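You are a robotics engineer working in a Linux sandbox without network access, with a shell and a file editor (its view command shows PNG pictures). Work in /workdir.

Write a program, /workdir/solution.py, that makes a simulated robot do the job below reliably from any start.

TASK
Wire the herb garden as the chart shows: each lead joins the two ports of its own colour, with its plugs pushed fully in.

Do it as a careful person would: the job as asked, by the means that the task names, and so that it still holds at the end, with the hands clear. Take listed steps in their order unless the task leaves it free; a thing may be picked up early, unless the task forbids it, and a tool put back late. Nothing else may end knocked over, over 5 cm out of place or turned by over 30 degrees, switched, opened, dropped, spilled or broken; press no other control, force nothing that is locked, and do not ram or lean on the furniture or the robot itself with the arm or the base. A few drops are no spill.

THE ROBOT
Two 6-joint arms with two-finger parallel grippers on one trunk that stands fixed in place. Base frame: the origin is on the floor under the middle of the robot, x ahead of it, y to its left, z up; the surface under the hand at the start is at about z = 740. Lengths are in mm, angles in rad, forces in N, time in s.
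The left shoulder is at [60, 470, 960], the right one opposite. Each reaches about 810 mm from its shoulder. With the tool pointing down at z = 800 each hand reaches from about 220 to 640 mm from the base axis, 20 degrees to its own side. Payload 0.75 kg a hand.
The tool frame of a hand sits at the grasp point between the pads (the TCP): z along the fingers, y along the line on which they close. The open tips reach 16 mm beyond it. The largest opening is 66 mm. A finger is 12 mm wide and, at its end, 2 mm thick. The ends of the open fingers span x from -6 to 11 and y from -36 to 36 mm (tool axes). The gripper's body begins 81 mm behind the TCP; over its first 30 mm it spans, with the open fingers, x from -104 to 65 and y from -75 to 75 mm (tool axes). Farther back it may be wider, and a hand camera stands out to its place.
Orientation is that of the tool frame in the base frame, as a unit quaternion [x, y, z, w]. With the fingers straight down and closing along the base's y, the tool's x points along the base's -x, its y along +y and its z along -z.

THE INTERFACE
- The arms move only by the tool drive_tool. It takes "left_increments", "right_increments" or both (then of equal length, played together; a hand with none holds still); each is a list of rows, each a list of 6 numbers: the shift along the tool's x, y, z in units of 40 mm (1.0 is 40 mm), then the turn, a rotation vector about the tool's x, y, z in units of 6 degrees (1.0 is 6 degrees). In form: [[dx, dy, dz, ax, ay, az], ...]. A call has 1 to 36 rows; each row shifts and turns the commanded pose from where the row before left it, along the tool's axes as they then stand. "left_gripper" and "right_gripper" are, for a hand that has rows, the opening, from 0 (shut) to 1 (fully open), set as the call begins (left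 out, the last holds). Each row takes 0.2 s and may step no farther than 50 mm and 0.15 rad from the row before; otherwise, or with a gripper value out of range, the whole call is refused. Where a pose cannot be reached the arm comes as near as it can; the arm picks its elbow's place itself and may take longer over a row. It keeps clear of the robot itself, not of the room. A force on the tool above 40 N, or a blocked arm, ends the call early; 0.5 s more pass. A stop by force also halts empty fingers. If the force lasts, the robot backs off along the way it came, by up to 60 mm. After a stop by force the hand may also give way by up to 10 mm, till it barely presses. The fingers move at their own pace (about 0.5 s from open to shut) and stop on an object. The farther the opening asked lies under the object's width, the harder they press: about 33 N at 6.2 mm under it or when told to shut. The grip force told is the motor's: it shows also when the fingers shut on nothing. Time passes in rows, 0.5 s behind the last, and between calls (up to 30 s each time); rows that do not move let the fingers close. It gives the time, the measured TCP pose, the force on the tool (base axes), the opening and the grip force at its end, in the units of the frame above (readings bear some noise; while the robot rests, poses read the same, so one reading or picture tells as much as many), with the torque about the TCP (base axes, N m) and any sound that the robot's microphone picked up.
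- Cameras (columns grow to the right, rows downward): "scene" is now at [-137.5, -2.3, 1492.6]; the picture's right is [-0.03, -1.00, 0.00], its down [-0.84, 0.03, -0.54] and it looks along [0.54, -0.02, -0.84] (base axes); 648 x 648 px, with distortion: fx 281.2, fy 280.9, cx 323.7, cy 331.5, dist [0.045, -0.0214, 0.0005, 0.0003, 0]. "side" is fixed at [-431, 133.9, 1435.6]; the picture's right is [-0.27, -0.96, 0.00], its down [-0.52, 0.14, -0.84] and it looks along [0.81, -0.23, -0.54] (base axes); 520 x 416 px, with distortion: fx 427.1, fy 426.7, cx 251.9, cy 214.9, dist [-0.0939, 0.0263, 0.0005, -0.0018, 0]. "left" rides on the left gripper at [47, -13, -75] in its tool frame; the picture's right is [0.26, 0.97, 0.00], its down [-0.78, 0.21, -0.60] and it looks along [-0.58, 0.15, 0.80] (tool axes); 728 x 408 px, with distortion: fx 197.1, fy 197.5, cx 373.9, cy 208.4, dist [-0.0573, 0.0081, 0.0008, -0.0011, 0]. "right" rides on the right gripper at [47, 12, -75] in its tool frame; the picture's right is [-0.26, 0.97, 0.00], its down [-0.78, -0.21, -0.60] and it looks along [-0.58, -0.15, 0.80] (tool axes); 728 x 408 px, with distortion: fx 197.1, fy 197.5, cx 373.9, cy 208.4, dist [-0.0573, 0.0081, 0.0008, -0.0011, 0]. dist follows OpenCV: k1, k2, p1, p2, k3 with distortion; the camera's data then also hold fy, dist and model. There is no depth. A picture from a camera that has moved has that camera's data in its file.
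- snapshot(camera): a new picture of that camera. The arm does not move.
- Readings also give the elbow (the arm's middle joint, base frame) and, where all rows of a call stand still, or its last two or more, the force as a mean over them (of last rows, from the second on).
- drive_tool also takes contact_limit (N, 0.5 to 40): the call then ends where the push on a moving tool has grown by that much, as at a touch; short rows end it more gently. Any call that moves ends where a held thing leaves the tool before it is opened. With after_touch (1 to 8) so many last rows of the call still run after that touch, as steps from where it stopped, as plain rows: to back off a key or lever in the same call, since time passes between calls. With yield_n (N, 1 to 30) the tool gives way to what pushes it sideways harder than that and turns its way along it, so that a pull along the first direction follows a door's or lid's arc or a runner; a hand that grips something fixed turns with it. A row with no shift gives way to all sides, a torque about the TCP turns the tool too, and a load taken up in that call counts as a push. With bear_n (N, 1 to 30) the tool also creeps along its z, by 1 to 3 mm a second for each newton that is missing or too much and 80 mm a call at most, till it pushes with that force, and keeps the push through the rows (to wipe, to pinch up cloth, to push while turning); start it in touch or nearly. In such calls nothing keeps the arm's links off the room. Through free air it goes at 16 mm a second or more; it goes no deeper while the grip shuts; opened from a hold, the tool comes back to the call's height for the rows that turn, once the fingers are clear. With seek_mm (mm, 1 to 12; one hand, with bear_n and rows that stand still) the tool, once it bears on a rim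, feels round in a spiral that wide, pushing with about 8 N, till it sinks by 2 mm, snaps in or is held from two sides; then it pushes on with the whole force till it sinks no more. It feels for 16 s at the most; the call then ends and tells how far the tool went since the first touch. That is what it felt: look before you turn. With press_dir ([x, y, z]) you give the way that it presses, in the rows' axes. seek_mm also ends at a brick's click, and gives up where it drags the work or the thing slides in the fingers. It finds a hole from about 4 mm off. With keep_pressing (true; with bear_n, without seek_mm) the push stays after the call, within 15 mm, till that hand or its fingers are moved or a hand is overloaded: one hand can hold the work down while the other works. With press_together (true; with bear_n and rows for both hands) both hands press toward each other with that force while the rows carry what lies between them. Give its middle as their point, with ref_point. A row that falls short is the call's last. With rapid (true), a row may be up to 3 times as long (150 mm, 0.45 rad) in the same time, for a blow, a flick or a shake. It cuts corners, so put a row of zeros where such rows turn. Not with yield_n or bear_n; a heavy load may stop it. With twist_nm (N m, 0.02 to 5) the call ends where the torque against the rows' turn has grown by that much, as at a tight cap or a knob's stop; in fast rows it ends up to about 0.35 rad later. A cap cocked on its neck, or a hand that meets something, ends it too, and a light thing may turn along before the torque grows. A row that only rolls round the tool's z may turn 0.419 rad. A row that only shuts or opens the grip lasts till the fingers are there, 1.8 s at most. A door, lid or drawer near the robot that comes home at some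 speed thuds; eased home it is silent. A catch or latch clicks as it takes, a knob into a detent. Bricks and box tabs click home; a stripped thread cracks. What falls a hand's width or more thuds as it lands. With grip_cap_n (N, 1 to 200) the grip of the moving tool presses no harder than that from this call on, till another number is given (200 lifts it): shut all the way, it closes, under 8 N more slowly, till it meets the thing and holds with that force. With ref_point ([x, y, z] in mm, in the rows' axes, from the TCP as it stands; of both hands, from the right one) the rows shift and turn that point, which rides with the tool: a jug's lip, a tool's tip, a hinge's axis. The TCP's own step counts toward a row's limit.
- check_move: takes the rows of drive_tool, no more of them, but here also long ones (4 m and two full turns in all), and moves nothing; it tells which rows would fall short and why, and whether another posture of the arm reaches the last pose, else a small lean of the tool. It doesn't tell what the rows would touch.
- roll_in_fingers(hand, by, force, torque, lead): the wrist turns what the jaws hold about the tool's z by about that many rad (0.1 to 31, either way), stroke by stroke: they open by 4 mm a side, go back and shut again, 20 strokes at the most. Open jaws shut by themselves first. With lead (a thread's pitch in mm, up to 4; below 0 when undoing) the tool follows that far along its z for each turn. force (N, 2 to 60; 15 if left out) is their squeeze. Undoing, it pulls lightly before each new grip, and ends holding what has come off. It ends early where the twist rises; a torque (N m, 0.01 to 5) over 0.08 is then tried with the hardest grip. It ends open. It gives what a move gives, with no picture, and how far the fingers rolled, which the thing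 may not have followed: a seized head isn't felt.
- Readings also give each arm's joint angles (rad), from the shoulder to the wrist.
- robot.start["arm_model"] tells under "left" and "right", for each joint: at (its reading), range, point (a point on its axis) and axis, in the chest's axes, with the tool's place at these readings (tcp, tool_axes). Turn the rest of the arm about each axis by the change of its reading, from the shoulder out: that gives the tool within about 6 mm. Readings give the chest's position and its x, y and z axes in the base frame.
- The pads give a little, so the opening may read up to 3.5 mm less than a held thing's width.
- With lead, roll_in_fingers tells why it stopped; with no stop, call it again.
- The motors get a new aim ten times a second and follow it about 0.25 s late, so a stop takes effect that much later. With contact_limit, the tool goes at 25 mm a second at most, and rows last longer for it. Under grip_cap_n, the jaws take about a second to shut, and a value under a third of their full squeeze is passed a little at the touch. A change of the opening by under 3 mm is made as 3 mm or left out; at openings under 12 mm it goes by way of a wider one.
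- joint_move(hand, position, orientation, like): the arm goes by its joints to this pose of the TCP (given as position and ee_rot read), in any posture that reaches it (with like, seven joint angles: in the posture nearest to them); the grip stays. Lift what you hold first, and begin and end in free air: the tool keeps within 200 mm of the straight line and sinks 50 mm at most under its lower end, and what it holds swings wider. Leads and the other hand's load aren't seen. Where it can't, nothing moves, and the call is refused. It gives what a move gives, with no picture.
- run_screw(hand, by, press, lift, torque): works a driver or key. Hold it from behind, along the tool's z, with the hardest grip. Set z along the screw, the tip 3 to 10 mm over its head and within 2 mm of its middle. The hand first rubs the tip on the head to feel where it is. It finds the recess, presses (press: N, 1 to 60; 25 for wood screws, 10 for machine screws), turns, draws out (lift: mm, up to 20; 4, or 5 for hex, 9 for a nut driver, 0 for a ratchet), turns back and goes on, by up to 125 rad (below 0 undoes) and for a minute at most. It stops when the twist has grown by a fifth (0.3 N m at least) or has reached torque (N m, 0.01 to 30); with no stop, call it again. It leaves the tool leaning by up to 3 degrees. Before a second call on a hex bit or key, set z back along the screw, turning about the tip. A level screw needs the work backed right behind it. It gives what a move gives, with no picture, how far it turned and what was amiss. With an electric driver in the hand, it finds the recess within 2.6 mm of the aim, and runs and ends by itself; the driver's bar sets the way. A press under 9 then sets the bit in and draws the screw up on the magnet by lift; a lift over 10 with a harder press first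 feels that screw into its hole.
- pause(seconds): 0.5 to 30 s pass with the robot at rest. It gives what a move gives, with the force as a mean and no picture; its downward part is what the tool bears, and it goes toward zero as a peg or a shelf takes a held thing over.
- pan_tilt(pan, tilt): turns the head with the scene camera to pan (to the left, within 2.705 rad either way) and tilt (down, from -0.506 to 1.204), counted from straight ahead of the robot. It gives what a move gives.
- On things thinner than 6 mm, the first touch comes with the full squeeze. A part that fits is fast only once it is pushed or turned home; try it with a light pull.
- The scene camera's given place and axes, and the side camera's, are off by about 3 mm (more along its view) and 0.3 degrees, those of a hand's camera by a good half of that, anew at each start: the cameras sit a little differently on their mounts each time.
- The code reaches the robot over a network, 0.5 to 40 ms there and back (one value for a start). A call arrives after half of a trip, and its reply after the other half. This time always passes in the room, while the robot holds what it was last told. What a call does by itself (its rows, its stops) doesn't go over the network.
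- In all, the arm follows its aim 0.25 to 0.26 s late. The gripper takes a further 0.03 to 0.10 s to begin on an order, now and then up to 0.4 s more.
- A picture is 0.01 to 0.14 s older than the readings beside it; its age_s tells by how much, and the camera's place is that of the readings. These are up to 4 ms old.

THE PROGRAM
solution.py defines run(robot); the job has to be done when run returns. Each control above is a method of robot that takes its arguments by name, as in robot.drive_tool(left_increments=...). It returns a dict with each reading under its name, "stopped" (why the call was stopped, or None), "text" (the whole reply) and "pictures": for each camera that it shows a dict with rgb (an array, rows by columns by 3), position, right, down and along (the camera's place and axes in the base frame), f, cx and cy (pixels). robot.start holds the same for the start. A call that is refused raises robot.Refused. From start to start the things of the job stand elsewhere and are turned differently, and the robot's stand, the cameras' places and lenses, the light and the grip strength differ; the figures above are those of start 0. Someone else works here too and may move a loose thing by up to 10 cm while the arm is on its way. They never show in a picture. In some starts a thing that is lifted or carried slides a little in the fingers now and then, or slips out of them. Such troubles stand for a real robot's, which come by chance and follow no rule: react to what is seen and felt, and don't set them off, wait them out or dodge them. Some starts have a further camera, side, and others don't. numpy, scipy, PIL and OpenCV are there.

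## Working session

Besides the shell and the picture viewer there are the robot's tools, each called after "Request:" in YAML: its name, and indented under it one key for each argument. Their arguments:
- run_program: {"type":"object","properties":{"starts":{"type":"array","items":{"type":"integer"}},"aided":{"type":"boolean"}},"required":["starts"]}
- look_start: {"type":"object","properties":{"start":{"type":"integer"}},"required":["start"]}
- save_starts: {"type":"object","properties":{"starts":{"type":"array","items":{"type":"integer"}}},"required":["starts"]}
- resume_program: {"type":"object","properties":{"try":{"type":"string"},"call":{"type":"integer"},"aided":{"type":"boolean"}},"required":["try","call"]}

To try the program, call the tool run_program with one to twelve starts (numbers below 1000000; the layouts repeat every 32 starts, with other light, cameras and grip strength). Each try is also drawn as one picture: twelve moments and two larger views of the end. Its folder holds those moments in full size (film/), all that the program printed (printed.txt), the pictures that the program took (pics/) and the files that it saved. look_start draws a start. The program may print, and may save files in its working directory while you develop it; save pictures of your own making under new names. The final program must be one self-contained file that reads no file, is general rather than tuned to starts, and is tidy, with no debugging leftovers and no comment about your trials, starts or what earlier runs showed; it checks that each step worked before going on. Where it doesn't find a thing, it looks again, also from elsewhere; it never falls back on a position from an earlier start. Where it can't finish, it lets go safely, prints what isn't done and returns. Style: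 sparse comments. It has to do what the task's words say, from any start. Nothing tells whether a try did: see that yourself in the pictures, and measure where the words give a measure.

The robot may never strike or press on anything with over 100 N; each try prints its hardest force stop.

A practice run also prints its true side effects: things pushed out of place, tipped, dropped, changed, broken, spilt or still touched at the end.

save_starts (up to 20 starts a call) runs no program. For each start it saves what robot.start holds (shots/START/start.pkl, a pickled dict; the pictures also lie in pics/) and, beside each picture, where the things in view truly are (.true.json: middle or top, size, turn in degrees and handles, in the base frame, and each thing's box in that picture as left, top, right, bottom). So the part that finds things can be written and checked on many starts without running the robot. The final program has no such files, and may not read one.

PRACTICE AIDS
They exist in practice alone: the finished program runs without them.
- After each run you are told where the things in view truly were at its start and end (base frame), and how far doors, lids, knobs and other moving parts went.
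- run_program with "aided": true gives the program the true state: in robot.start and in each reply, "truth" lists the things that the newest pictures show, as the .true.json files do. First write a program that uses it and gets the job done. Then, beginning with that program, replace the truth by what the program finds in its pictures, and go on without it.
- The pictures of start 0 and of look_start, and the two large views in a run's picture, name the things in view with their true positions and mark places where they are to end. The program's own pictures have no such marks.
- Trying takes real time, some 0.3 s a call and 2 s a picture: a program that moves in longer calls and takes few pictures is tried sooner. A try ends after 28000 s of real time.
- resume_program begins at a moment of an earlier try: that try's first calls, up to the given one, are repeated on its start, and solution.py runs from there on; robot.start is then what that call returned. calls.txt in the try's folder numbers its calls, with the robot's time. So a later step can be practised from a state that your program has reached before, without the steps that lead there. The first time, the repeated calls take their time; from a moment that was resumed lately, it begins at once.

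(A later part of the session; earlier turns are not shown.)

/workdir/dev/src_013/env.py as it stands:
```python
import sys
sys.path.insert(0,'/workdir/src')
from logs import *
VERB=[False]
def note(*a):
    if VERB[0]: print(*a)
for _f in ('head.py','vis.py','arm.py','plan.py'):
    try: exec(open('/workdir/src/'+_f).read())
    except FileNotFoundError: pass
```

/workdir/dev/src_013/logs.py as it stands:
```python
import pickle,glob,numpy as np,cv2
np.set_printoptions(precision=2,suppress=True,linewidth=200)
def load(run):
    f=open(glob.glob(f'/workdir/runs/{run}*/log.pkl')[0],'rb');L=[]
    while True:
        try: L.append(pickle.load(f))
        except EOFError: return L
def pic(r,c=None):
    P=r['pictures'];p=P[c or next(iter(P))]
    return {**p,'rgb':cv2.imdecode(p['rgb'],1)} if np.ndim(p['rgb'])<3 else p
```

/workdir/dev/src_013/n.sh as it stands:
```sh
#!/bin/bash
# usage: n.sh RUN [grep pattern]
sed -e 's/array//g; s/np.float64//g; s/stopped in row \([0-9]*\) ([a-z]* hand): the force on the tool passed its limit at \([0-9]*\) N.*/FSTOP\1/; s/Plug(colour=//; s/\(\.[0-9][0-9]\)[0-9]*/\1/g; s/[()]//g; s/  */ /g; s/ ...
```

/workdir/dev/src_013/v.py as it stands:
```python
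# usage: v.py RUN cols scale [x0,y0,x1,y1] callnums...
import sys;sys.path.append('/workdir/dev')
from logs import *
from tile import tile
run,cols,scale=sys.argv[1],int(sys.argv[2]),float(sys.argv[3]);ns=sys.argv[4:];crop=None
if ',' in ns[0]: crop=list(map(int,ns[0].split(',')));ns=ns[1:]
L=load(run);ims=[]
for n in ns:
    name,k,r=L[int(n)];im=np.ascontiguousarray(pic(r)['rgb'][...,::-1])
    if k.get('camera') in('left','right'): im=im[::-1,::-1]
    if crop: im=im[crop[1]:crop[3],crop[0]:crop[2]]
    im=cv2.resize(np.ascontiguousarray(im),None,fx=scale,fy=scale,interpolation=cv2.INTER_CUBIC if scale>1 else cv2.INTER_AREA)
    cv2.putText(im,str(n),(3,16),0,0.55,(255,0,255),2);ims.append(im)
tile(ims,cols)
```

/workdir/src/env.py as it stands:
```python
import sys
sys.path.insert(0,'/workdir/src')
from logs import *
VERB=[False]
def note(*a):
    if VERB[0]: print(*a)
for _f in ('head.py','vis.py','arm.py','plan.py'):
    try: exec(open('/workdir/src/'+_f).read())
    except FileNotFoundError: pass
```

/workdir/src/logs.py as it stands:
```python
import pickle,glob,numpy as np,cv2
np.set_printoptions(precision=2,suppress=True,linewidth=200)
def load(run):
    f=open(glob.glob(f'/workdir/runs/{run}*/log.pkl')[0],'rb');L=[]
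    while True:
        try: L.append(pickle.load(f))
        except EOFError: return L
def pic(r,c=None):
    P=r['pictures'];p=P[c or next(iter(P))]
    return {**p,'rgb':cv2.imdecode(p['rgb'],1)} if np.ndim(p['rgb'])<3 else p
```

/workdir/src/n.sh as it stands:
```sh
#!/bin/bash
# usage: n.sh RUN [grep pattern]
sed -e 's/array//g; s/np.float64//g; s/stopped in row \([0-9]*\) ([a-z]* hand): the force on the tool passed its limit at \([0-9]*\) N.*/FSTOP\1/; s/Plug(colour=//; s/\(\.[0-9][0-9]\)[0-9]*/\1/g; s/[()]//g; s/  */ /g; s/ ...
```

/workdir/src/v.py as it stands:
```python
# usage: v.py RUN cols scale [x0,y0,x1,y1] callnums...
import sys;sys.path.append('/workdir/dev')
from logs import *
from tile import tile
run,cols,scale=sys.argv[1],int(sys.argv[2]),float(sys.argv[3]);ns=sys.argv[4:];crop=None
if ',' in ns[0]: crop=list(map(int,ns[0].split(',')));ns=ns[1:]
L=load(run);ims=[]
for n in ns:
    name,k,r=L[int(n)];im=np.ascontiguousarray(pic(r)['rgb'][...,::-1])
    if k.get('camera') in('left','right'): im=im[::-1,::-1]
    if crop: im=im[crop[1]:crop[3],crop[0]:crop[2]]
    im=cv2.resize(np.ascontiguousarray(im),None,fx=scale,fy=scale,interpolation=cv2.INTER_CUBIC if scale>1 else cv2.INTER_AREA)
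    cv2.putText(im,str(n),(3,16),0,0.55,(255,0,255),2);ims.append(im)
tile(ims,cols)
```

Request:
run_program:
  starts: [5,6,8,9,10,11]
  aided: true

```text
start 5: the program ran to its end; ended at 839 s after 598 calls; force stops 2, the hardest at 40 N; side effects: none; picture: runs/020_start5/film.png
truly, at the start (base frame, mm): red lead middle [424.0, -5.0, 744.0]; red plug middle [441.0, 295.0, 747.0], turned 179.0 degrees; red plug middle [372.0, -301.0, 747.0], turned -15.0 degrees; yellow lead middle [400.0, -80.0, 745.0]; yellow plug middle [397.0, 132.0, 747.0], turned 1.0 degrees; yellow plug middle [397.0, -292.0, 747.0], turned 179.0 degrees; green lead middle [368.0, 61.0, 745.0]; green plug middle [369.0, 258.0, 747.0], turned -171.0 degrees; green plug middle [359.0, -136.0, 747.0], turned 8.0 degrees; blue lead middle [416.0, -151.0, 743.0]; blue plug middle [340.0, 124.0, 747.0], turned 9.0 degrees; blue plug middle [457.0, -432.0, 747.0], turned 178.0 degrees; orange lead middle [338.0, -88.0, 743.0]; orange plug middle [332.0, 228.0, 747.0], turned -1.0 degrees; orange plug middle [347.0, -405.0, 747.0], turned -176.0 degrees
truly, at the end (base frame, mm): red lead middle [423.0, 71.0, 768.0]; red plug middle [501.0, 300.0, 782.0], turned 90.0 degrees; red plug middle [501.0, -8.0, 782.0], turned -89.0 degrees; yellow lead middle [399.0, 65.0, 771.0]; yellow plug middle [501.0, 165.0, 782.0], turned -89.0 degrees; yellow plug middle [501.0, 34.0, 782.0], turned -91.0 degrees; green lead middle [411.0, -148.0, 762.0]; green plug middle [501.0, -134.0, 782.0], turned -86.0 degrees; green plug middle [501.0, -240.0, 782.0], turned -91.0 degrees; blue lead middle [389.0, -177.0, 761.0]; blue plug middle [501.0, -50.0, 782.0],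 turned -90.0 degrees; blue plug middle [501.0, -330.0, 782.0], turned 91.0 degrees; orange lead middle [359.0, -245.0, 755.0]; orange plug middle [501.0, -92.0, 782.0], turned 86.0 degrees; orange plug middle [501.0, -430.0, 782.0], turned 93.0 degrees

start 6: the program ran to its end; ended at 1009 s after 735 calls; force stops 25, the hardest at 40 N; side effects: none; picture: runs/020_start6/film.png
truly, at the start (base frame, mm): red lead middle [477.0, 13.0, 743.0]; red plug middle [478.0, 314.0, 747.0], turned 0.0 degrees; red plug middle [474.0, -288.0, 747.0], turned 179.0 degrees; yellow lead middle [438.0, -185.0, 744.0]; yellow plug middle [451.0, 27.0, 747.0], turned -3.0 degrees; yellow plug middle [423.0, -397.0, 747.0], turned 176.0 degrees; green lead middle [414.0, 24.0, 744.0]; green plug middle [459.0, 219.0, 747.0], turned 166.0 degrees; green plug middle [351.0, -165.0, 747.0], turned -28.0 degrees; blue lead middle [373.0, -155.0, 743.0]; blue plug middle [383.0, 132.0, 747.0], turned -1.0 degrees; blue plug middle [362.0, -442.0, 747.0], turned 177.0 degrees; orange lead middle [316.0, -48.0, 743.0]; orange plug middle [351.0, 266.0, 747.0], turned -6.0 degrees; orange plug middle [280.0, -362.0, 747.0], turned 173.0 degrees
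truly, at the end (base frame, mm): red lead middle [423.0, 28.0, 775.0]; red plug middle [501.0, 250.0, 782.0], turned 91.0 degrees; red plug middle [501.0, -58.0, 782.0], turned -89.0 degrees; yellow lead middle [427.0, -12.0, 771.0]; yellow plug middle [500.0, 115.0, 782.0], turned 90.0 degrees; yellow plug middle [501.0, -16.0, 782.0], turned -90.0 degrees; green lead middle [417.0, -194.0, 767.0]; green plug middle [501.0, -184.0, 782.0], turned 91.0 degrees; green plug middle [501.0, -290.0, 782.0], turned 92.0 degrees; blue lead middle [389.0, -228.0, 758.0]; blue plug middle [500.0, -100.0, 782.0], turned -85.0 degrees; blue plug middle [501.0, -380.0, 782.0], turned 93.0 degrees; orange lead middle [401.0, -267.0, 759.0]; orange plug middle [501.0, -142.0, 782.0], turned -90.0 degrees; orange plug middle [501.0, -480.0, 782.0], turned -91.0 degrees

start 8: the program ran to its end; ended at 853 s after 580 calls; force stops 2, the hardest at 40 N; side effects: none; picture: runs/020_start8/film.png
truly, at the start (base frame, mm): red lead middle [445.0, 82.0, 743.0]; red plug middle [447.0, 383.0, 747.0], turned 0.0 degrees; red plug middle [442.0, -219.0, 747.0], turned 179.0 degrees; yellow lead middle [398.0, -109.0, 744.0]; yellow plug middle [408.0, 103.0, 747.0], turned -3.0 degrees; yellow plug middle [386.0, -321.0, 747.0], turned 176.0 degrees; green lead middle [376.0, -4.0, 744.0]; green plug middle [388.0, 196.0, 747.0], turned 176.0 degrees; green plug middle [366.0, -203.0, 747.0], turned -3.0 degrees; blue lead middle [416.0, -214.0, 743.0]; blue plug middle [462.0, 69.0, 747.0], turned -9.0 degrees; blue plug middle [369.0, -497.0, 747.0], turned 170.0 degrees; orange lead middle [321.0, 47.0, 743.0]; orange plug middle [343.0, 362.0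, 747.0], turned -4.0 degrees; orange plug middle [297.0, -268.0, 747.0], turned 175.0 degrees
truly, at the end (base frame, mm): red lead middle [397.0, 103.0, 759.0]; red plug middle [501.0, 300.0, 782.0], turned -79.0 degrees; red plug middle [501.0, -8.0, 782.0], turned -89.0 degrees; yellow lead middle [412.0, 64.0, 760.0]; yellow plug middle [501.0, 165.0, 782.0], turned 89.0 degrees; yellow plug middle [501.0, 34.0, 782.0], turned -90.0 degrees; green lead middle [411.0, -98.0, 761.0]; green plug middle [372.0, 96.0, 747.0], turned 4.0 degrees; green plug middle [501.0, -240.0, 782.0], turned -92.0 degrees; blue lead middle [417.0, -149.0, 777.0]; blue plug middle [499.0, -50.0, 782.0], turned 89.0 degrees; blue plug middle [501.0, -330.0, 782.0], turned 89.0 degrees; orange lead middle [401.0, -202.0, 757.0]; orange plug middle [501.0, -92.0, 782.0], turned -74.0 degrees; orange plug middle [501.0, -430.0, 782.0], turned 98.0 degrees
Not done: the green port at y = -130 has no plug pushed home.

start 9: the program ran to its end; ended at 971 s after 686 calls; force stops 1, the hardest at 40 N; side effects: none; picture: runs/020_start9/film.png
truly, at the start (base frame, mm): red lead middle [450.0, 61.0, 743.0]; red plug middle [403.0, 358.0, 747.0], turned 9.0 degrees; red plug middle [495.0, -237.0, 747.0], turned -172.0 degrees; yellow lead middle [425.0, -49.0, 745.0]; yellow plug middle [438.0, 161.0, 747.0], turned 1.0 degrees; yellow plug middle [359.0, -247.0, 747.0], turned 153.0 degrees; green lead middle [399.0, 65.0, 746.0]; green plug middle [439.0, 259.0, 747.0], turned 177.0 degrees; green plug middle [317.0, -116.0, 747.0], turned -32.0 degrees; blue lead middle [423.0, -91.0, 743.0]; blue plug middle [385.0, 193.0, 747.0], turned 4.0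 degrees; blue plug middle [467.0, -375.0, 747.0], turned -173.0 degrees; orange lead middle [368.0, -59.0, 743.0]; orange plug middle [344.0, 256.0, 747.0], turned 5.0 degrees; orange plug middle [391.0, -374.0, 747.0], turned -176.0 degrees
truly, at the end (base frame, mm): red lead middle [434.0, 162.0, 755.0]; red plug middle [551.0, 350.0, 782.0], turned 89.0 degrees; red plug middle [551.0, 42.0, 782.0], turned 90.0 degrees; yellow lead middle [458.0, 117.0, 762.0]; yellow plug middle [551.0, 215.0, 782.0], turned -89.0 degrees; yellow plug middle [551.0, 84.0, 782.0], turned 92.0 degrees; green lead middle [413.0, -1.0, 763.0]; green plug middle [551.0, -84.0, 782.0], turned 89.0 degrees; green plug middle [255.0, -6.0, 702.0], turned -152.0 degrees; blue lead middle [428.0, -108.0, 756.0]; blue plug middle [551.0, 0.0, 782.0], turned -90.0 degrees; blue plug middle [551.0, -280.0, 782.0], turned -91.0 degrees; orange lead middle [454.0, -148.0, 766.0]; orange plug middle [551.0, -42.0, 782.0], turned 89.0 degrees; orange plug middle [551.0, -380.0, 782.0], turned 93.0 degrees
Not done: the green port at y = -186 has no plug pushed home.

start 10: the program ran to its end; ended at 731 s after 578 calls; force stops 0; side effects: none; picture: runs/020_start10/film.png
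truly, at the start (base frame, mm): red lead middle [413.0, -7.0, 743.0]; red plug middle [402.0, 294.0, 747.0], turned 3.0 degrees; red plug middle [422.0, -308.0, 747.0], turned -178.0 degrees; yellow lead middle [389.0, -256.0, 744.0]; yellow plug middle [348.0, -49.0, 747.0], turned 4.0 degrees; yellow plug middle [439.0, -463.0, 747.0], turned -170.0 degrees; green lead middle [329.0, -141.0, 744.0]; green plug middle [351.0, 58.0, 747.0], turned 174.0 degrees; green plug middle [310.0, -340.0, 747.0], turned -5.0 degrees; blue lead middle [370.0, -327.0, 743.0]; blue plug middle [397.0, -42.0, 747.0], turned 1.0 degrees; blue plug middle [330.0, -611.0, 747.0], turned 171.0 degrees; orange lead middle [366.0, -119.0, 744.0]; orange plug middle [363.0, 196.0, 747.0], turned 0.0 degrees; orange plug middle [408.0, -430.0, 747.0], turned -165.0 degrees
truly, at the end (base frame, mm): red lead middle [362.0, -13.0, 753.0]; red plug middle [451.0, 200.0, 782.0], turned 87.0 degrees; red plug middle [269.0, -272.0, 747.0], turned 149.0 degrees; yellow lead middle [363.0, -265.0, 745.0]; yellow plug middle [337.0, -56.0, 747.0], turned 176.0 degrees; yellow plug middle [442.0, -460.0, 747.0], turned 32.0 degrees; green lead middle [344.0, -213.0, 752.0]; green plug middle [327.0, -19.0, 747.0], turned -3.0 degrees; green plug middle [451.0, -340.0, 782.0], turned 91.0 degrees; blue lead middle [364.0, -315.0, 757.0]; blue plug middle [451.0, -150.0, 782.0], turned 89.0 degrees; blue plug middle [451.0, -430.0, 782.0], turned 90.0 degrees; orange lead middle [334.0, -295.0, 751.0]; orange plug middle [369.0, 10.0, 747.0], turned -13.0 degrees; orange plug middle [451.0, -530.0, 782.0], turned -94.0 degrees
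Not done: the yellow port at y = -70 has no plug pushed home.
Not done: the red port at y = -112 has no plug pushed home.
Not done: the orange port at y = -196 has no plug pushed home.
Not done: the yellow port at y = 64 has no plug pushed home.
Not done: the green port at y = -238 has no plug pushed home.

start 11: the program ran to its end; ended at 1149 s after 834 calls; force stops 10, the hardest at 43 N; side effects: none; picture: runs/020_start11/film.png
truly, at the start (base frame, mm): red lead middle [440.0, 28.0, 743.0]; red plug middle [410.0, 327.0, 747.0], turned 6.0 degrees; red plug middle [469.0, -272.0, 747.0], turned -175.0 degrees; yellow lead middle [415.0, -130.0, 744.0]; yellow plug middle [400.0, 82.0, 747.0], turned 4.0 degrees; yellow plug middle [428.0, -342.0, 747.0], turned -177.0 degrees; green lead middle [372.0, 1.0, 744.0]; green plug middle [390.0, 200.0, 747.0], turned 175.0 degrees; green plug middle [356.0, -199.0, 747.0], turned -4.0 degrees; blue lead middle [327.0, -223.0, 743.0]; blue plug middle [310.0, 63.0, 747.0], turned 9.0 degrees; blue plug middle [328.0, -510.0, 747.0], turned 179.0 degrees; orange lead middle [346.0, -127.0, 743.0]; orange plug middle [323.0, 188.0, 747.0], turned 4.0 degrees; orange plug middle [366.0, -443.0, 747.0], turned -177.0 degrees
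truly, at the end (base frame, mm): red lead middle [384.0, 114.0, 754.0]; red plug middle [501.0, 300.0, 782.0], turned -84.0 degrees; red plug middle [501.0, -8.0, 782.0], turned -90.0 degrees; yellow lead middle [433.0, 37.0, 765.0]; yellow plug middle [501.0, 165.0, 782.0], turned 89.0 degrees; yellow plug middle [501.0, 34.0, 782.0], turned 91.0 degrees; green lead middle [437.0, -128.0, 762.0]; green plug middle [499.0, -134.0, 782.0], turned -91.0 degrees; green plug middle [500.0, -240.0, 782.0], turned -92.0 degrees; blue lead middle [374.0, -190.0, 758.0]; blue plug middle [499.0, -50.0, 782.0], turned 89.0 degrees; blue plug middle [501.0, -330.0, 782.0], turned -94.0 degrees; orange lead middle [384.0, -223.0, 756.0]; orange plug middle [501.0, -92.0, 782.0], turned 137.0 degrees; orange plug middle [501.0, -430.0, 782.0], turned 91.0 degrees
```

```bash
cd /workdir/src; for s in 8 9 10; do echo == $s; W=150 ./n.sh 020_start$s 'PLUG|MOVE|FAIL|RESULT|VISIT|SEARCH|TROUBLE' | sed 's/centre=//; s/, dip=0.0//; s/ , 747. //; s/ 782\.//'; done
```

```text
== 8
PLUG 'yellow', [403., 92., 747.], yaw=1.57 left [25. -8. 0.] [502. 166.] 4.82 t 7.50
 RESULT yellow 0.56 True [501, 165, 782, 90, 90] t 77.50
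PLUG 'red', [441.5, 375.], yaw=1.57 left [30. -8. 6.] [502. 302.] 5.06 t 84.60
 RESULT red 1.01 True [501, 300, 782, 98, 90] t 153.20
PLUG 'orange', [296.5, -255.], yaw=4.63 right [30. 0. -12.] [502. -424.] 0.00 t 160.50
 RESULT orange 1.36 True [501, -430, 782, 108, 91] t 226.30
PLUG 'blue', [457. , 61.5, 747. ], yaw=1.30 right [30. -15. 18.] [502. -46.] 5.76 t 233.10
 RESULT blue 1.47 True [499, -50, 782, 89, 90] t 327.30
PLUG 'orange', [317., 98., 747.], yaw=1.49 right [30. 0. 6.] [502. -90.] 0.00 t 335.20
 RESULT orange 0.68 True [501, -92, 782, 125, 91] t 409.20
PLUG 'red', [441. , -188.5, 747. ], yaw=4.71 right [30. 15. 18.] [502. -4.] 7.75 t 416.80
 RESULT red 0.65 True [501, -8, 782, 88, 90] t 495.40
PLUG 'green', [363., -191., 747.], yaw=4.71 right [30. 0. 0.] [502. -236.] 0.00 t 503.20
 RESULT green 0.53 True [501, -240, 782, 86, 91] t 564.50
PLUG 'yellow', [371. , -154.5, 747. ], yaw=4.89 left [37. 0. -18.] [502. 36.] 2.11 t 571.80
 RESULT yellow 1.36 True [501, 34, 782, 90, 90] t 644.90
PLUG 'blue', [398.5, -273.], yaw=4.89 right [30. 0. -6.] [502. -324.] 0.00 t 653.60
 RESULT blue 0.76 True [501, -330, 782, 89, 91] t 715.00
SEARCH
PLUG 'green', [375.5, 82.5, 747. ], yaw=1.67 right [30. 0. 0.] [502. -130.] 0.00 t 739.80
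 FAIL green unseen
SEARCH
PLUG 'green', [375. , 82.5, 747. ], yaw=1.65 right [30. 0. 0.] [502. -130.] 0.00 t 779.90
 FAIL green unseen
SEARCH
PLUG 'green', [398.5, -21.], yaw=5.13 right [25. 15. 0.] [502. -130.] 8.69 t 809.20
 FAIL green unseen
SEARCH
PLUG 'green', [375., 81., 747.], yaw=1.65 right [30. 0. 0.] [502. -130.] 0.00 t 841.80
 FAIL green unseen
SEARCH
== 9
PLUG 'yellow', [441., 156., 747.], yaw=1.57 left [30. 0. 0.] [558. 222.] 0.38 t 7.70
 RESULT yellow 2.28 True [551, 215, 782, 91, 90] t 76.90
PLUG 'red', [411. , 355.5, 747. ], yaw=1.65 left [30. 0. 6.] [558. 356.] 0.00 t 83.50
 RESULT red -0.10 True [551, 350, 782, 90, 90] t 146.30
PLUG 'blue', [465., -360., 747.], yaw=5.13 right [30. 0. 0.] [558. -276.] 0.00 t 153.20
 RESULT blue 1.13 True [551, -280, 782, 89, 90] t 233.90
PLUG 'orange', [390.5, -361.], yaw=4.71 right [30. 0. -12.] [558. -376.] 0.00 t 241.10
 RESULT orange 1.40 True [551, -380, 782, 97, 90] t 298.30
MOVE 'red', [486.5, -155.5, 747. ], yaw=4.97 right [30. 0. 0.] t 305.10
MOVE 'green', [446. , 256.5, 747. ], yaw=1.38 left [15. 0. 0.] t 345.90
PLUG 'green', [461., 44., 747.], yaw=0.18 right [37. 0. 12.] [558. -80.] 0.00 t 384.40
 RESULT green 0.52 True [551, -84, 782, 89, 91] t 457.50
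PLUG 'orange', [357. , 161.5, 747. ], yaw=1.57 right [37. -8. 18.] [558. -36.] 3.59 t 465.40
 FAIL orange no entry
VISIT orange [558. -36.] False
 RESULT orange 13.73 False [538, -42, 781, 87, 91] t 533.90
 RESULT orange 0.28 True [551, -42, 782, 88, 91] t 564.00
PLUG 'blue', [389., 186., 747.], yaw=1.49 left [37. 0. -24.] [558. 2.] 0.00 t 572.10
 RESULT blue 0.19 True [551, 0, 782, 90, 90] t 641.60
PLUG 'red', [428.5, -113.], yaw=4.87 left [37. 0. -18.] [558. 46.] 1.03 t 649.70
 RESULT red 0.67 True [551, 42, 782, 90, 90] t 725.50
PLUG 'yellow', [365. , -85.5, 747. ], yaw=4.08 left [30. 8. -18.] [558. 88.] 3.75 t 733.70
 FAIL yellow no entry
VISIT yellow [558. 88.] False
 RESULT yellow 12.16 False [540, 84, 782, 99, 90] t 804.60
 RESULT yellow 0.94 True [551, 84, 782, 92, 90] t 831.90
SEARCH
MOVE 'green', [292., 9., 747.], yaw=3.66 left [15. 0. 0.] t 856.40
 FAIL green unseen
SEARCH
MOVE 'green', [280., -8., 747.], yaw=3.92 left [15. 0. 0.] t 888.70
 FAIL green unseen
SEARCH
MOVE 'green', [511.5, -58.5, 747. ], yaw=5.07 right [0. 34. 0.] t 920.00
 FAIL green unseen
SEARCH
MOVE 'green', [402.5, 10.5, 747. ], yaw=3.06 right [15. -18. 0.] t 955.60
 FAIL green unseen
SEARCH
== 10
PLUG 'orange', [414. , -427.5, 747. ], yaw=5.05 right [30. 8. 12.] [462. -536.] 3.79 t 7.70
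 RESULT orange 1.54 True [451, -530, 782, 107, 89] t 84.00
PLUG 'blue', [403., -57., 747.], yaw=1.75 right [25. -15. 0.] [462. -152.] 9.26 t 90.90
 RESULT blue 0.55 True [451, -150, 782, 89, 91] t 166.40
PLUG 'red', [408.5, 286.5, 747. ], yaw=1.57 left [30. -15. 0.] [462. 200.] 6.61 t 173.70
 FAIL red no entry
VISIT red [462. 200.] False
 RESULT red 10.32 False [441, 200, 782, 86, 91] t 249.90
 RESULT red 4.25 False [447, 200, 782, 84, 91] t 272.80
 RESULT red 1.74 True [451, 200, 782, 79, 91] t 296.40
MOVE 'red', [427. , -287.5, 747. ], yaw=4.79 right [-15. 26. 0.] t 304.10
PLUG 'green', [327., -342., 747.], yaw=4.79 right [30. 0. -6.] [462. -344.] 0.00 t 351.60
 RESULT green 0.12 True [451, -340, 782, 92, 91] t 420.10
MOVE 'yellow', [448.5, -458.], yaw=5.31 right [15. 34. 0.] t 427.40
 FAIL yellow cramped
MOVE 'yellow', [448.5, -458.], yaw=5.31 right [15. 34. 0.] t 450.70
 FAIL yellow cramped
MOVE 'yellow', [447.5, -458.], yaw=5.31 right [15. 34. 0.] t 468.80
 FAIL yellow cramped
MOVE 'orange', [372.5, -0.5, 747. ], yaw=1.30 right [15. 0. 0.] t 484.40
 FAIL orange unseen
MOVE 'orange', [372.5, -1.], yaw=1.30 right [15. 0. 0.] t 496.30
 FAIL orange unseen
MOVE 'yellow', [341. , -67.5, 747. ], yaw=1.49 right [15. 0. 0.] t 504.00
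 FAIL yellow unseen
MOVE 'orange', [372.5, -1.], yaw=1.30 right [15. 0. 0.] t 510.70
 FAIL orange unseen
PLUG 'blue', [339., -601., 747.], yaw=4.79 right [30. 0. -18.] [462. -434.] 0.00 t 518.00
 RESULT blue 0.83 True [451, -430, 782, 90, 90] t 583.90
PLUG 'yellow', [334.5, -175.5, 747. ], yaw=4.55 right [30. 0. 0.] [462. -70.] 0.00 t 591.70
 FAIL yellow unseen
MOVE 'yellow', [341.5, -70.5, 747. ], yaw=1.57 right [15. 0. 0.] t 614.80
 FAIL yellow unseen
PLUG 'green', [331.5, -34.], yaw=1.49 right [30. 0. 0.] [462. -238.] 0.00 t 623.50
 FAIL green turned
MOVE 'yellow', [432. , -439.5, 747. ], yaw=5.23 right [30. 10. 0.] t 643.00
 FAIL yellow unseen
PLUG 'yellow', [338.5, -174.], yaw=4.69 right [30. 0. 0.] [462. -70.] 0.00 t 661.90
 FAIL yellow unseen
MOVE 'yellow', [448.5, -464.], yaw=5.31 right [15. 34. 0.] t 677.60
 FAIL yellow unseen
PLUG 'green', [331.5, -34.], yaw=1.98 right [30. 0. 0.] [462. -238.] 0.00 t 685.00
 FAIL green moved
PLUG 'green', [331.5, -34.], yaw=1.98 right [30. 0. 0.] [462. -238.] 0.00 t 694.60
 FAIL green unseen
PLUG 'yellow', [339.5, -136.5, 747. ], yaw=1.46 right [30. 0. 0.] [462. -70.] 0.00 t 703.60
 FAIL yellow unseen
PLUG 'green', [331.5, -34.], yaw=1.98 right [30. 0. 0.] [462. -238.] 0.00 t 710.10
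 FAIL green turned
PLUG 'green', [331.5, -34.], yaw=1.49 right [30. 0. 0.] [462. -238.] 0.00 t 716.80
 FAIL green unseen
MOVE 'yellow', [341.5, -72.], yaw=1.57 right [15. 0. 0.] t 723.90
 FAIL yellow unseen
```

```bash
cd /workdir/src; ns=$(./n.sh 020_start8 'pic.*scene' | awk '{print $2}' | sed -n '2,13p' | tr '\n' ' '); python3 v.py 020_start8 3 1.5 170,270,510,420 $ns; ./n.sh 020_start8 '.' | sed -n '/^SEARCH/,$p' | head -50
```

```text
SEARCH
 pic 492 left
 skew [1.1 1.4 0.7]
 pic 494 left
 skew [0.3 -1.3 0.3]
 track [-0.2 -1.8 -0.4] [-1.4 -1.7 3.2 -1.7 1.7 1.6] [0.2 0.9 3.9]
 pic 499 right
 skew [0.1 -1.6 -0.7]
 pic 501 right
 skew [0.6 0.8 0. ]
 track [0.5 1.5 0.1] [-1.1 2.7 -1.7 -0.1 0.7 0.8] [-4.3 -4.9 0.4]
 green [0.97, [375.5, 82.5], 96, 0.59, [420.5, -114. ], 85] [372, 96, 747, 94, 501, -240, 782, 178]
 options [225, 'green', 82, 'P', 900, 'green', 82, 'M']
PLUG 'green', centre=[375.5, 82.5, 747. ], yaw=1.67, dip=0.0 right [30. 0. 0.] [502. -130. 782.] 0.00 t 739.80
 track [0.5 -0.3 0.4] [-0.6 2.7 -0.9 -0.1 0.7 0.8] [-8.8 -9.9 3.5]
 pic 507 right
 skew [-0.8 0.3 1.3]
 ring [512.9 -135.6 778.6] 72
 track [-0.4 0. 0.2] [-0.2 2.7 -2. -0.1 1.5 0.8] [-8. -8.9 4.4]
 pic 509 right
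 skew [-0.1 0.3 -0.7]
 ring [511.9 -136.7 778.2] 72
 mouth [511.9 -136.7 778.2] [9.9 -6.7 -3.8]
 track [0.6 -0.3 -0.5] [-0.2 2. -2. 0.2 1.5 1.4] [9. 12.3 -8.1]
 track [0.3 -0.4 0.3] [-0.2 2. -2. 0.2 1.5 1.4] [-14.2 -17.7 2.2]
 pic 513 right
 lying 1.06 [369. 86.5 747. ] 100.42 None
 lying 0.36 [372. 31. 747.] 114.17 None
 FAIL green unseen
 track [1.6 -1.5 -0.9] [-0.2 2.5 -3.3 0.2 1.5 1.4] [-2.4 -1. -7.3]
 pic 517 scene
 green [] [372, 96, 747, 94, 501, -240, 782, 178]
 options []
SEARCH
 pic 519 left
 skew [0.2 1.4 -0.3]
 pic 521 left
 skew [0. -1.6 0.3]
 track [-0.3 -1.9 0.1] [-1.4 -1.7 3.2 -1.7 1.7 1.6] [-0.7 1.8 2.7]
 pic 526 right
 skew [0.5 -1.5 -0.6]
 pic 528 right
 skew [0.5 0.8 0.1]
 track [0.2 1.1 0.5] [-0.2 2.5 -3.3 0.2 1.5 1.4] [-7. -10.1 -0.7]
 green [0.8, [375. , 82.5], 95, 0.63, [398.5, -21. ], 294] [372, 96, 747, 94, 501, -240, 782, 178]
 options [275, 'green', 82, 'P', 950, 'green', 82, 'M']
PLUG 'green', centre=[375. , 82.5, 747. ], yaw=1.65, dip=0.0 right [30. 0. 0.] [502. -130. 782.] 0.00 t 779.90
 track [-0.5 -0.5 -2.1] [-0.2 2.5 -3.3 0.2 1.5 1.4] [4. 5.6 4.6]
 pic 534 right
 lying 1.05 [370. 88. 747.] 100.42 [369.5, 79. , 748.1], [0.1, 1. , 0.1], 0.20
```

View /workdir/dev/v.png

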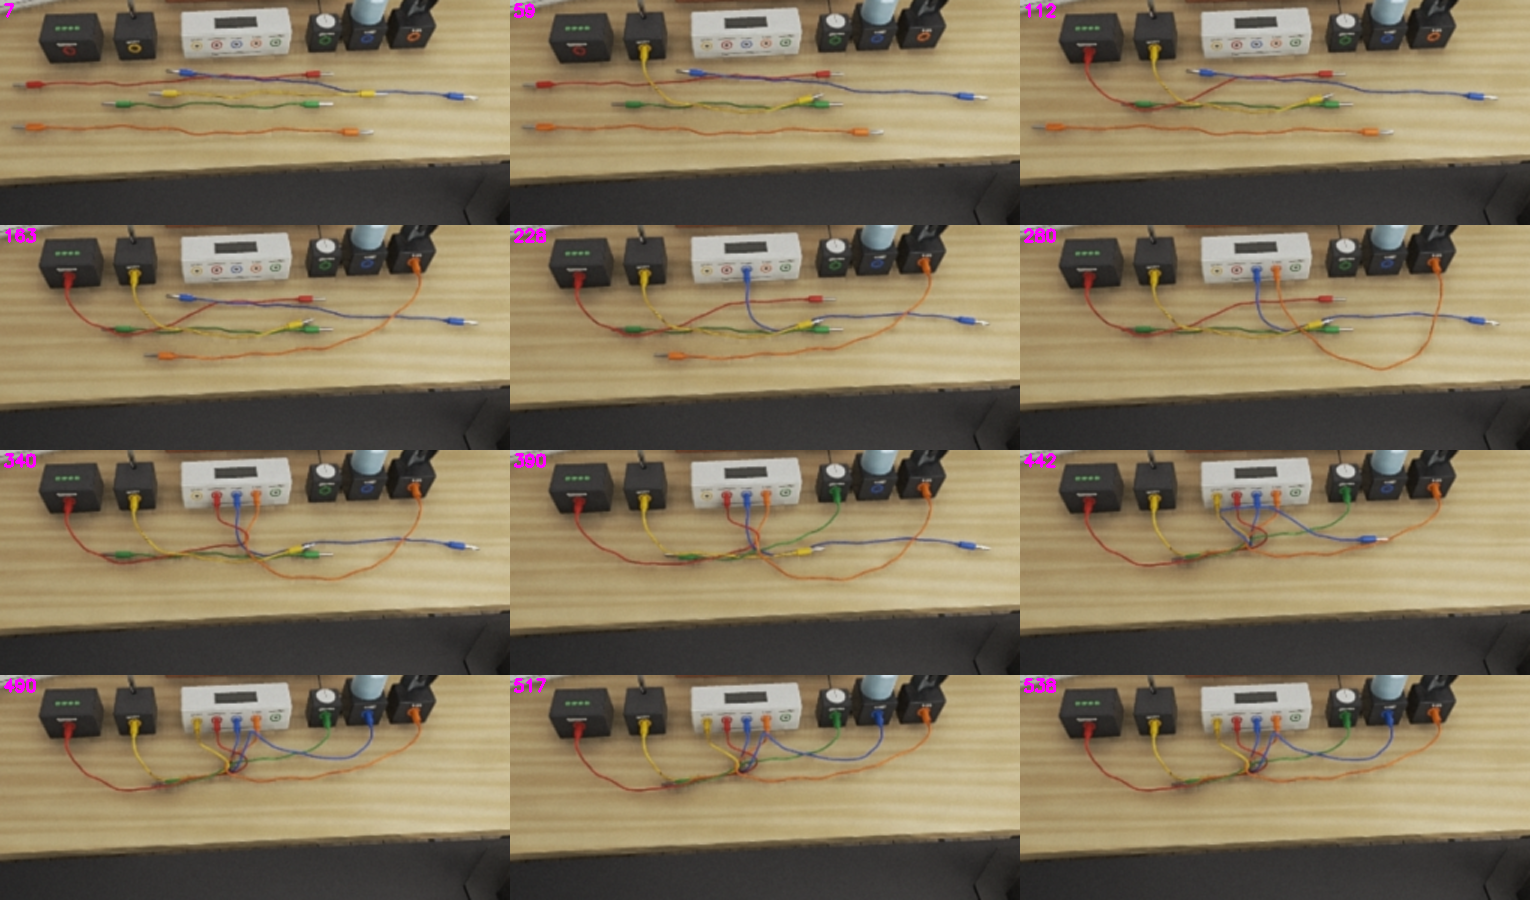

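```bash
cd /workdir/src; cat q3.py; python3 v.py 020_start8 2 2 180,40,560,300 513 534 494 501
```

```text
from env import *
import sys
L=load(sys.argv[1]);col=sys.argv[2];face=float(sys.argv[3]);ims=[]
for n in sys.argv[4:]:
    name,k,r=L[int(n)];cam=k['camera']
    first=next(x for x in L if x[0]=='snapshot' and x[1]['camera']==cam)
    wood=View(pic(first[2])).balance(face);v=View(pic(r),wood)
    m=np.dstack([v.mask(col),v.foreign(col),v.mask(col)*0])*255
    im=np.hstack([v.rgb[::-1,::-1,::-1][60:300,230:500],m[::-1,::-1][60:300,230:500]])
    ims.append(cv2.resize(np.uint8(im),None,fx=2,fy=2));print(wood,View(pic(r)).balance(face))
cv2.imwrite('/workdir/dev/v.png',np.vstack(ims))
```

View /workdir/dev/v.png

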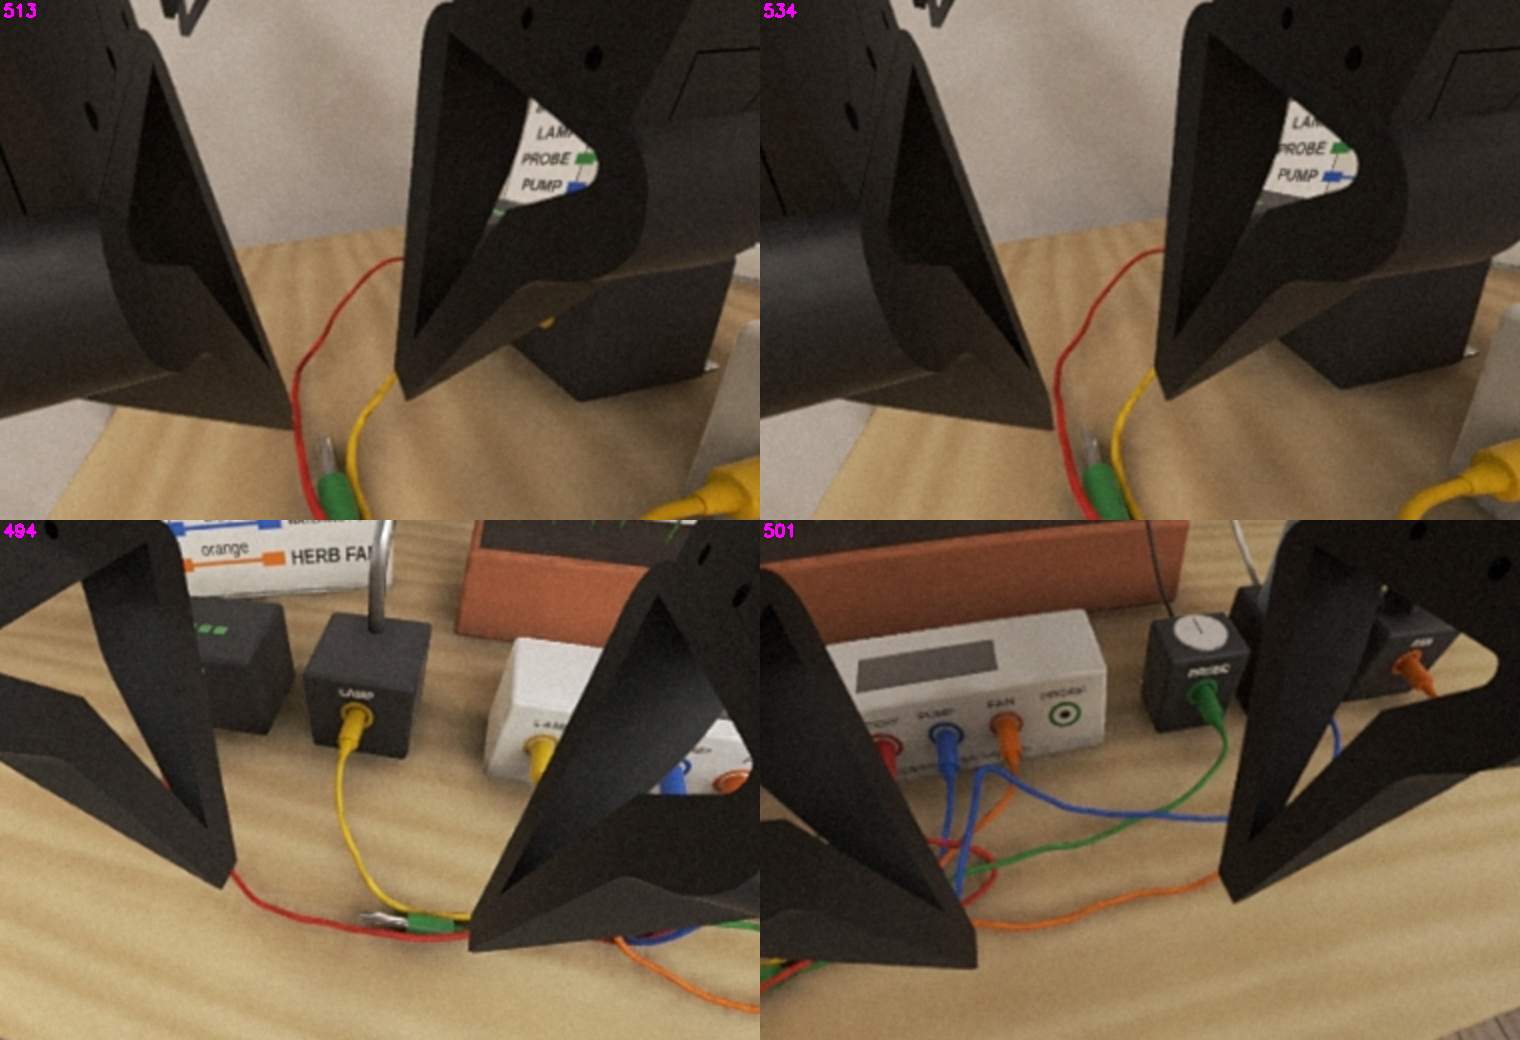

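```bash
cd /workdir/src; ns=$(./n.sh 020_start10 'pic.*scene' | awk '{print $2}' | sed -n '2,8p;11,12p;15,17p' | tr '\n' ' '); python3 v.py 020_start10 3 1.5 200,290,540,440 $ns; ./n.sh 020_start10 '.' | sed -n "/^MOVE 'orange/,\$p" | grep -E 'pic|lying|FAIL|MOVE|PLUG' | grep -v scene | cut -c1-120 | head -40
```

```text
MOVE 'orange', centre=[372.5, -0.5, 747. ], yaw=1.30, dip=0.0 right [15. 0. 0.] t 484.40
 pic 351 right
 lying 1.25 [366. 23. 747.] 79.58 [364.4, 15.4, 747.6], [0.2, 1. , 0.1], 0.84
 pic 354 right
 FAIL orange unseen
MOVE 'orange', centre=[372.5, -1. , 747. ], yaw=1.30, dip=0.0 right [15. 0. 0.] t 496.30
 pic 364 right
 FAIL orange unseen
MOVE 'yellow', centre=[341. , -67.5, 747. ], yaw=1.49, dip=0.0 right [15. 0. 0.] t 504.00
 pic 374 right
 FAIL yellow unseen
MOVE 'orange', centre=[372.5, -1. , 747. ], yaw=1.30, dip=0.0 right [15. 0. 0.] t 510.70
 pic 384 right
 FAIL orange unseen
PLUG 'blue', centre=[339., -601., 747.], yaw=4.79, dip=0.0 right [30. 0. -18.] [462. -434. 782.] 0.00 t 518.00
 pic 392 right
 pic 394 right
 pic 398 right
 lying 1.24 [334. -588. 747.] 259.58 [332.5, -594.2, 739.9], [-0.2, -1. , -0. ], 0.85
 pic 400 right
 lying 1.19 [331.5 -596.7 739.9] 259.58 [330.7, -597.5, 737.4], [-0.1, -1. , 0.1], 0.82
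 pic 402 right
 lying 1.10 [329.2 -606.5 737.4] 259.58 [330.6, -599.3, 737.4], [-0.1, -1. , 0.1], 0.75
 pic 412 right
 pic 417 right
 pic 435 right
PLUG 'yellow', centre=[334.5, -175.5, 747. ], yaw=4.55, dip=0.0 right [30. 0. 0.] [462. -70. 782.] 0.00 t 591.70
 pic 444 right
 pic 446 right
 pic 450 right
 lying 0.80 [334. -158. 747.] 260.83 [331.8, -157.4, 747. ], [-0.1, -1. , -0.1], 0.34
 pic 452 right
 lying 0.77 [335.3 -156.9 747. ] 260.83 [332.6, -157.6, 747.3], [-0.1, -1. , -0. ], 0.31
 lying -0.11 [339.8 -125.4 747. ] 451.25 None
 FAIL yellow unseen
MOVE 'yellow', centre=[341.5, -70.5, 747. ], yaw=1.57, dip=0.0 right [15. 0. 0.] t 614.80
 pic 463 right
 FAIL yellow unseen
PLUG 'green', centre=[331.5, -34. , 747. ], yaw=1.49, dip=0.0 right [30. 0. 0.] [462. -238. 782.] 0.00 t 623.50
 pic 471 right
```

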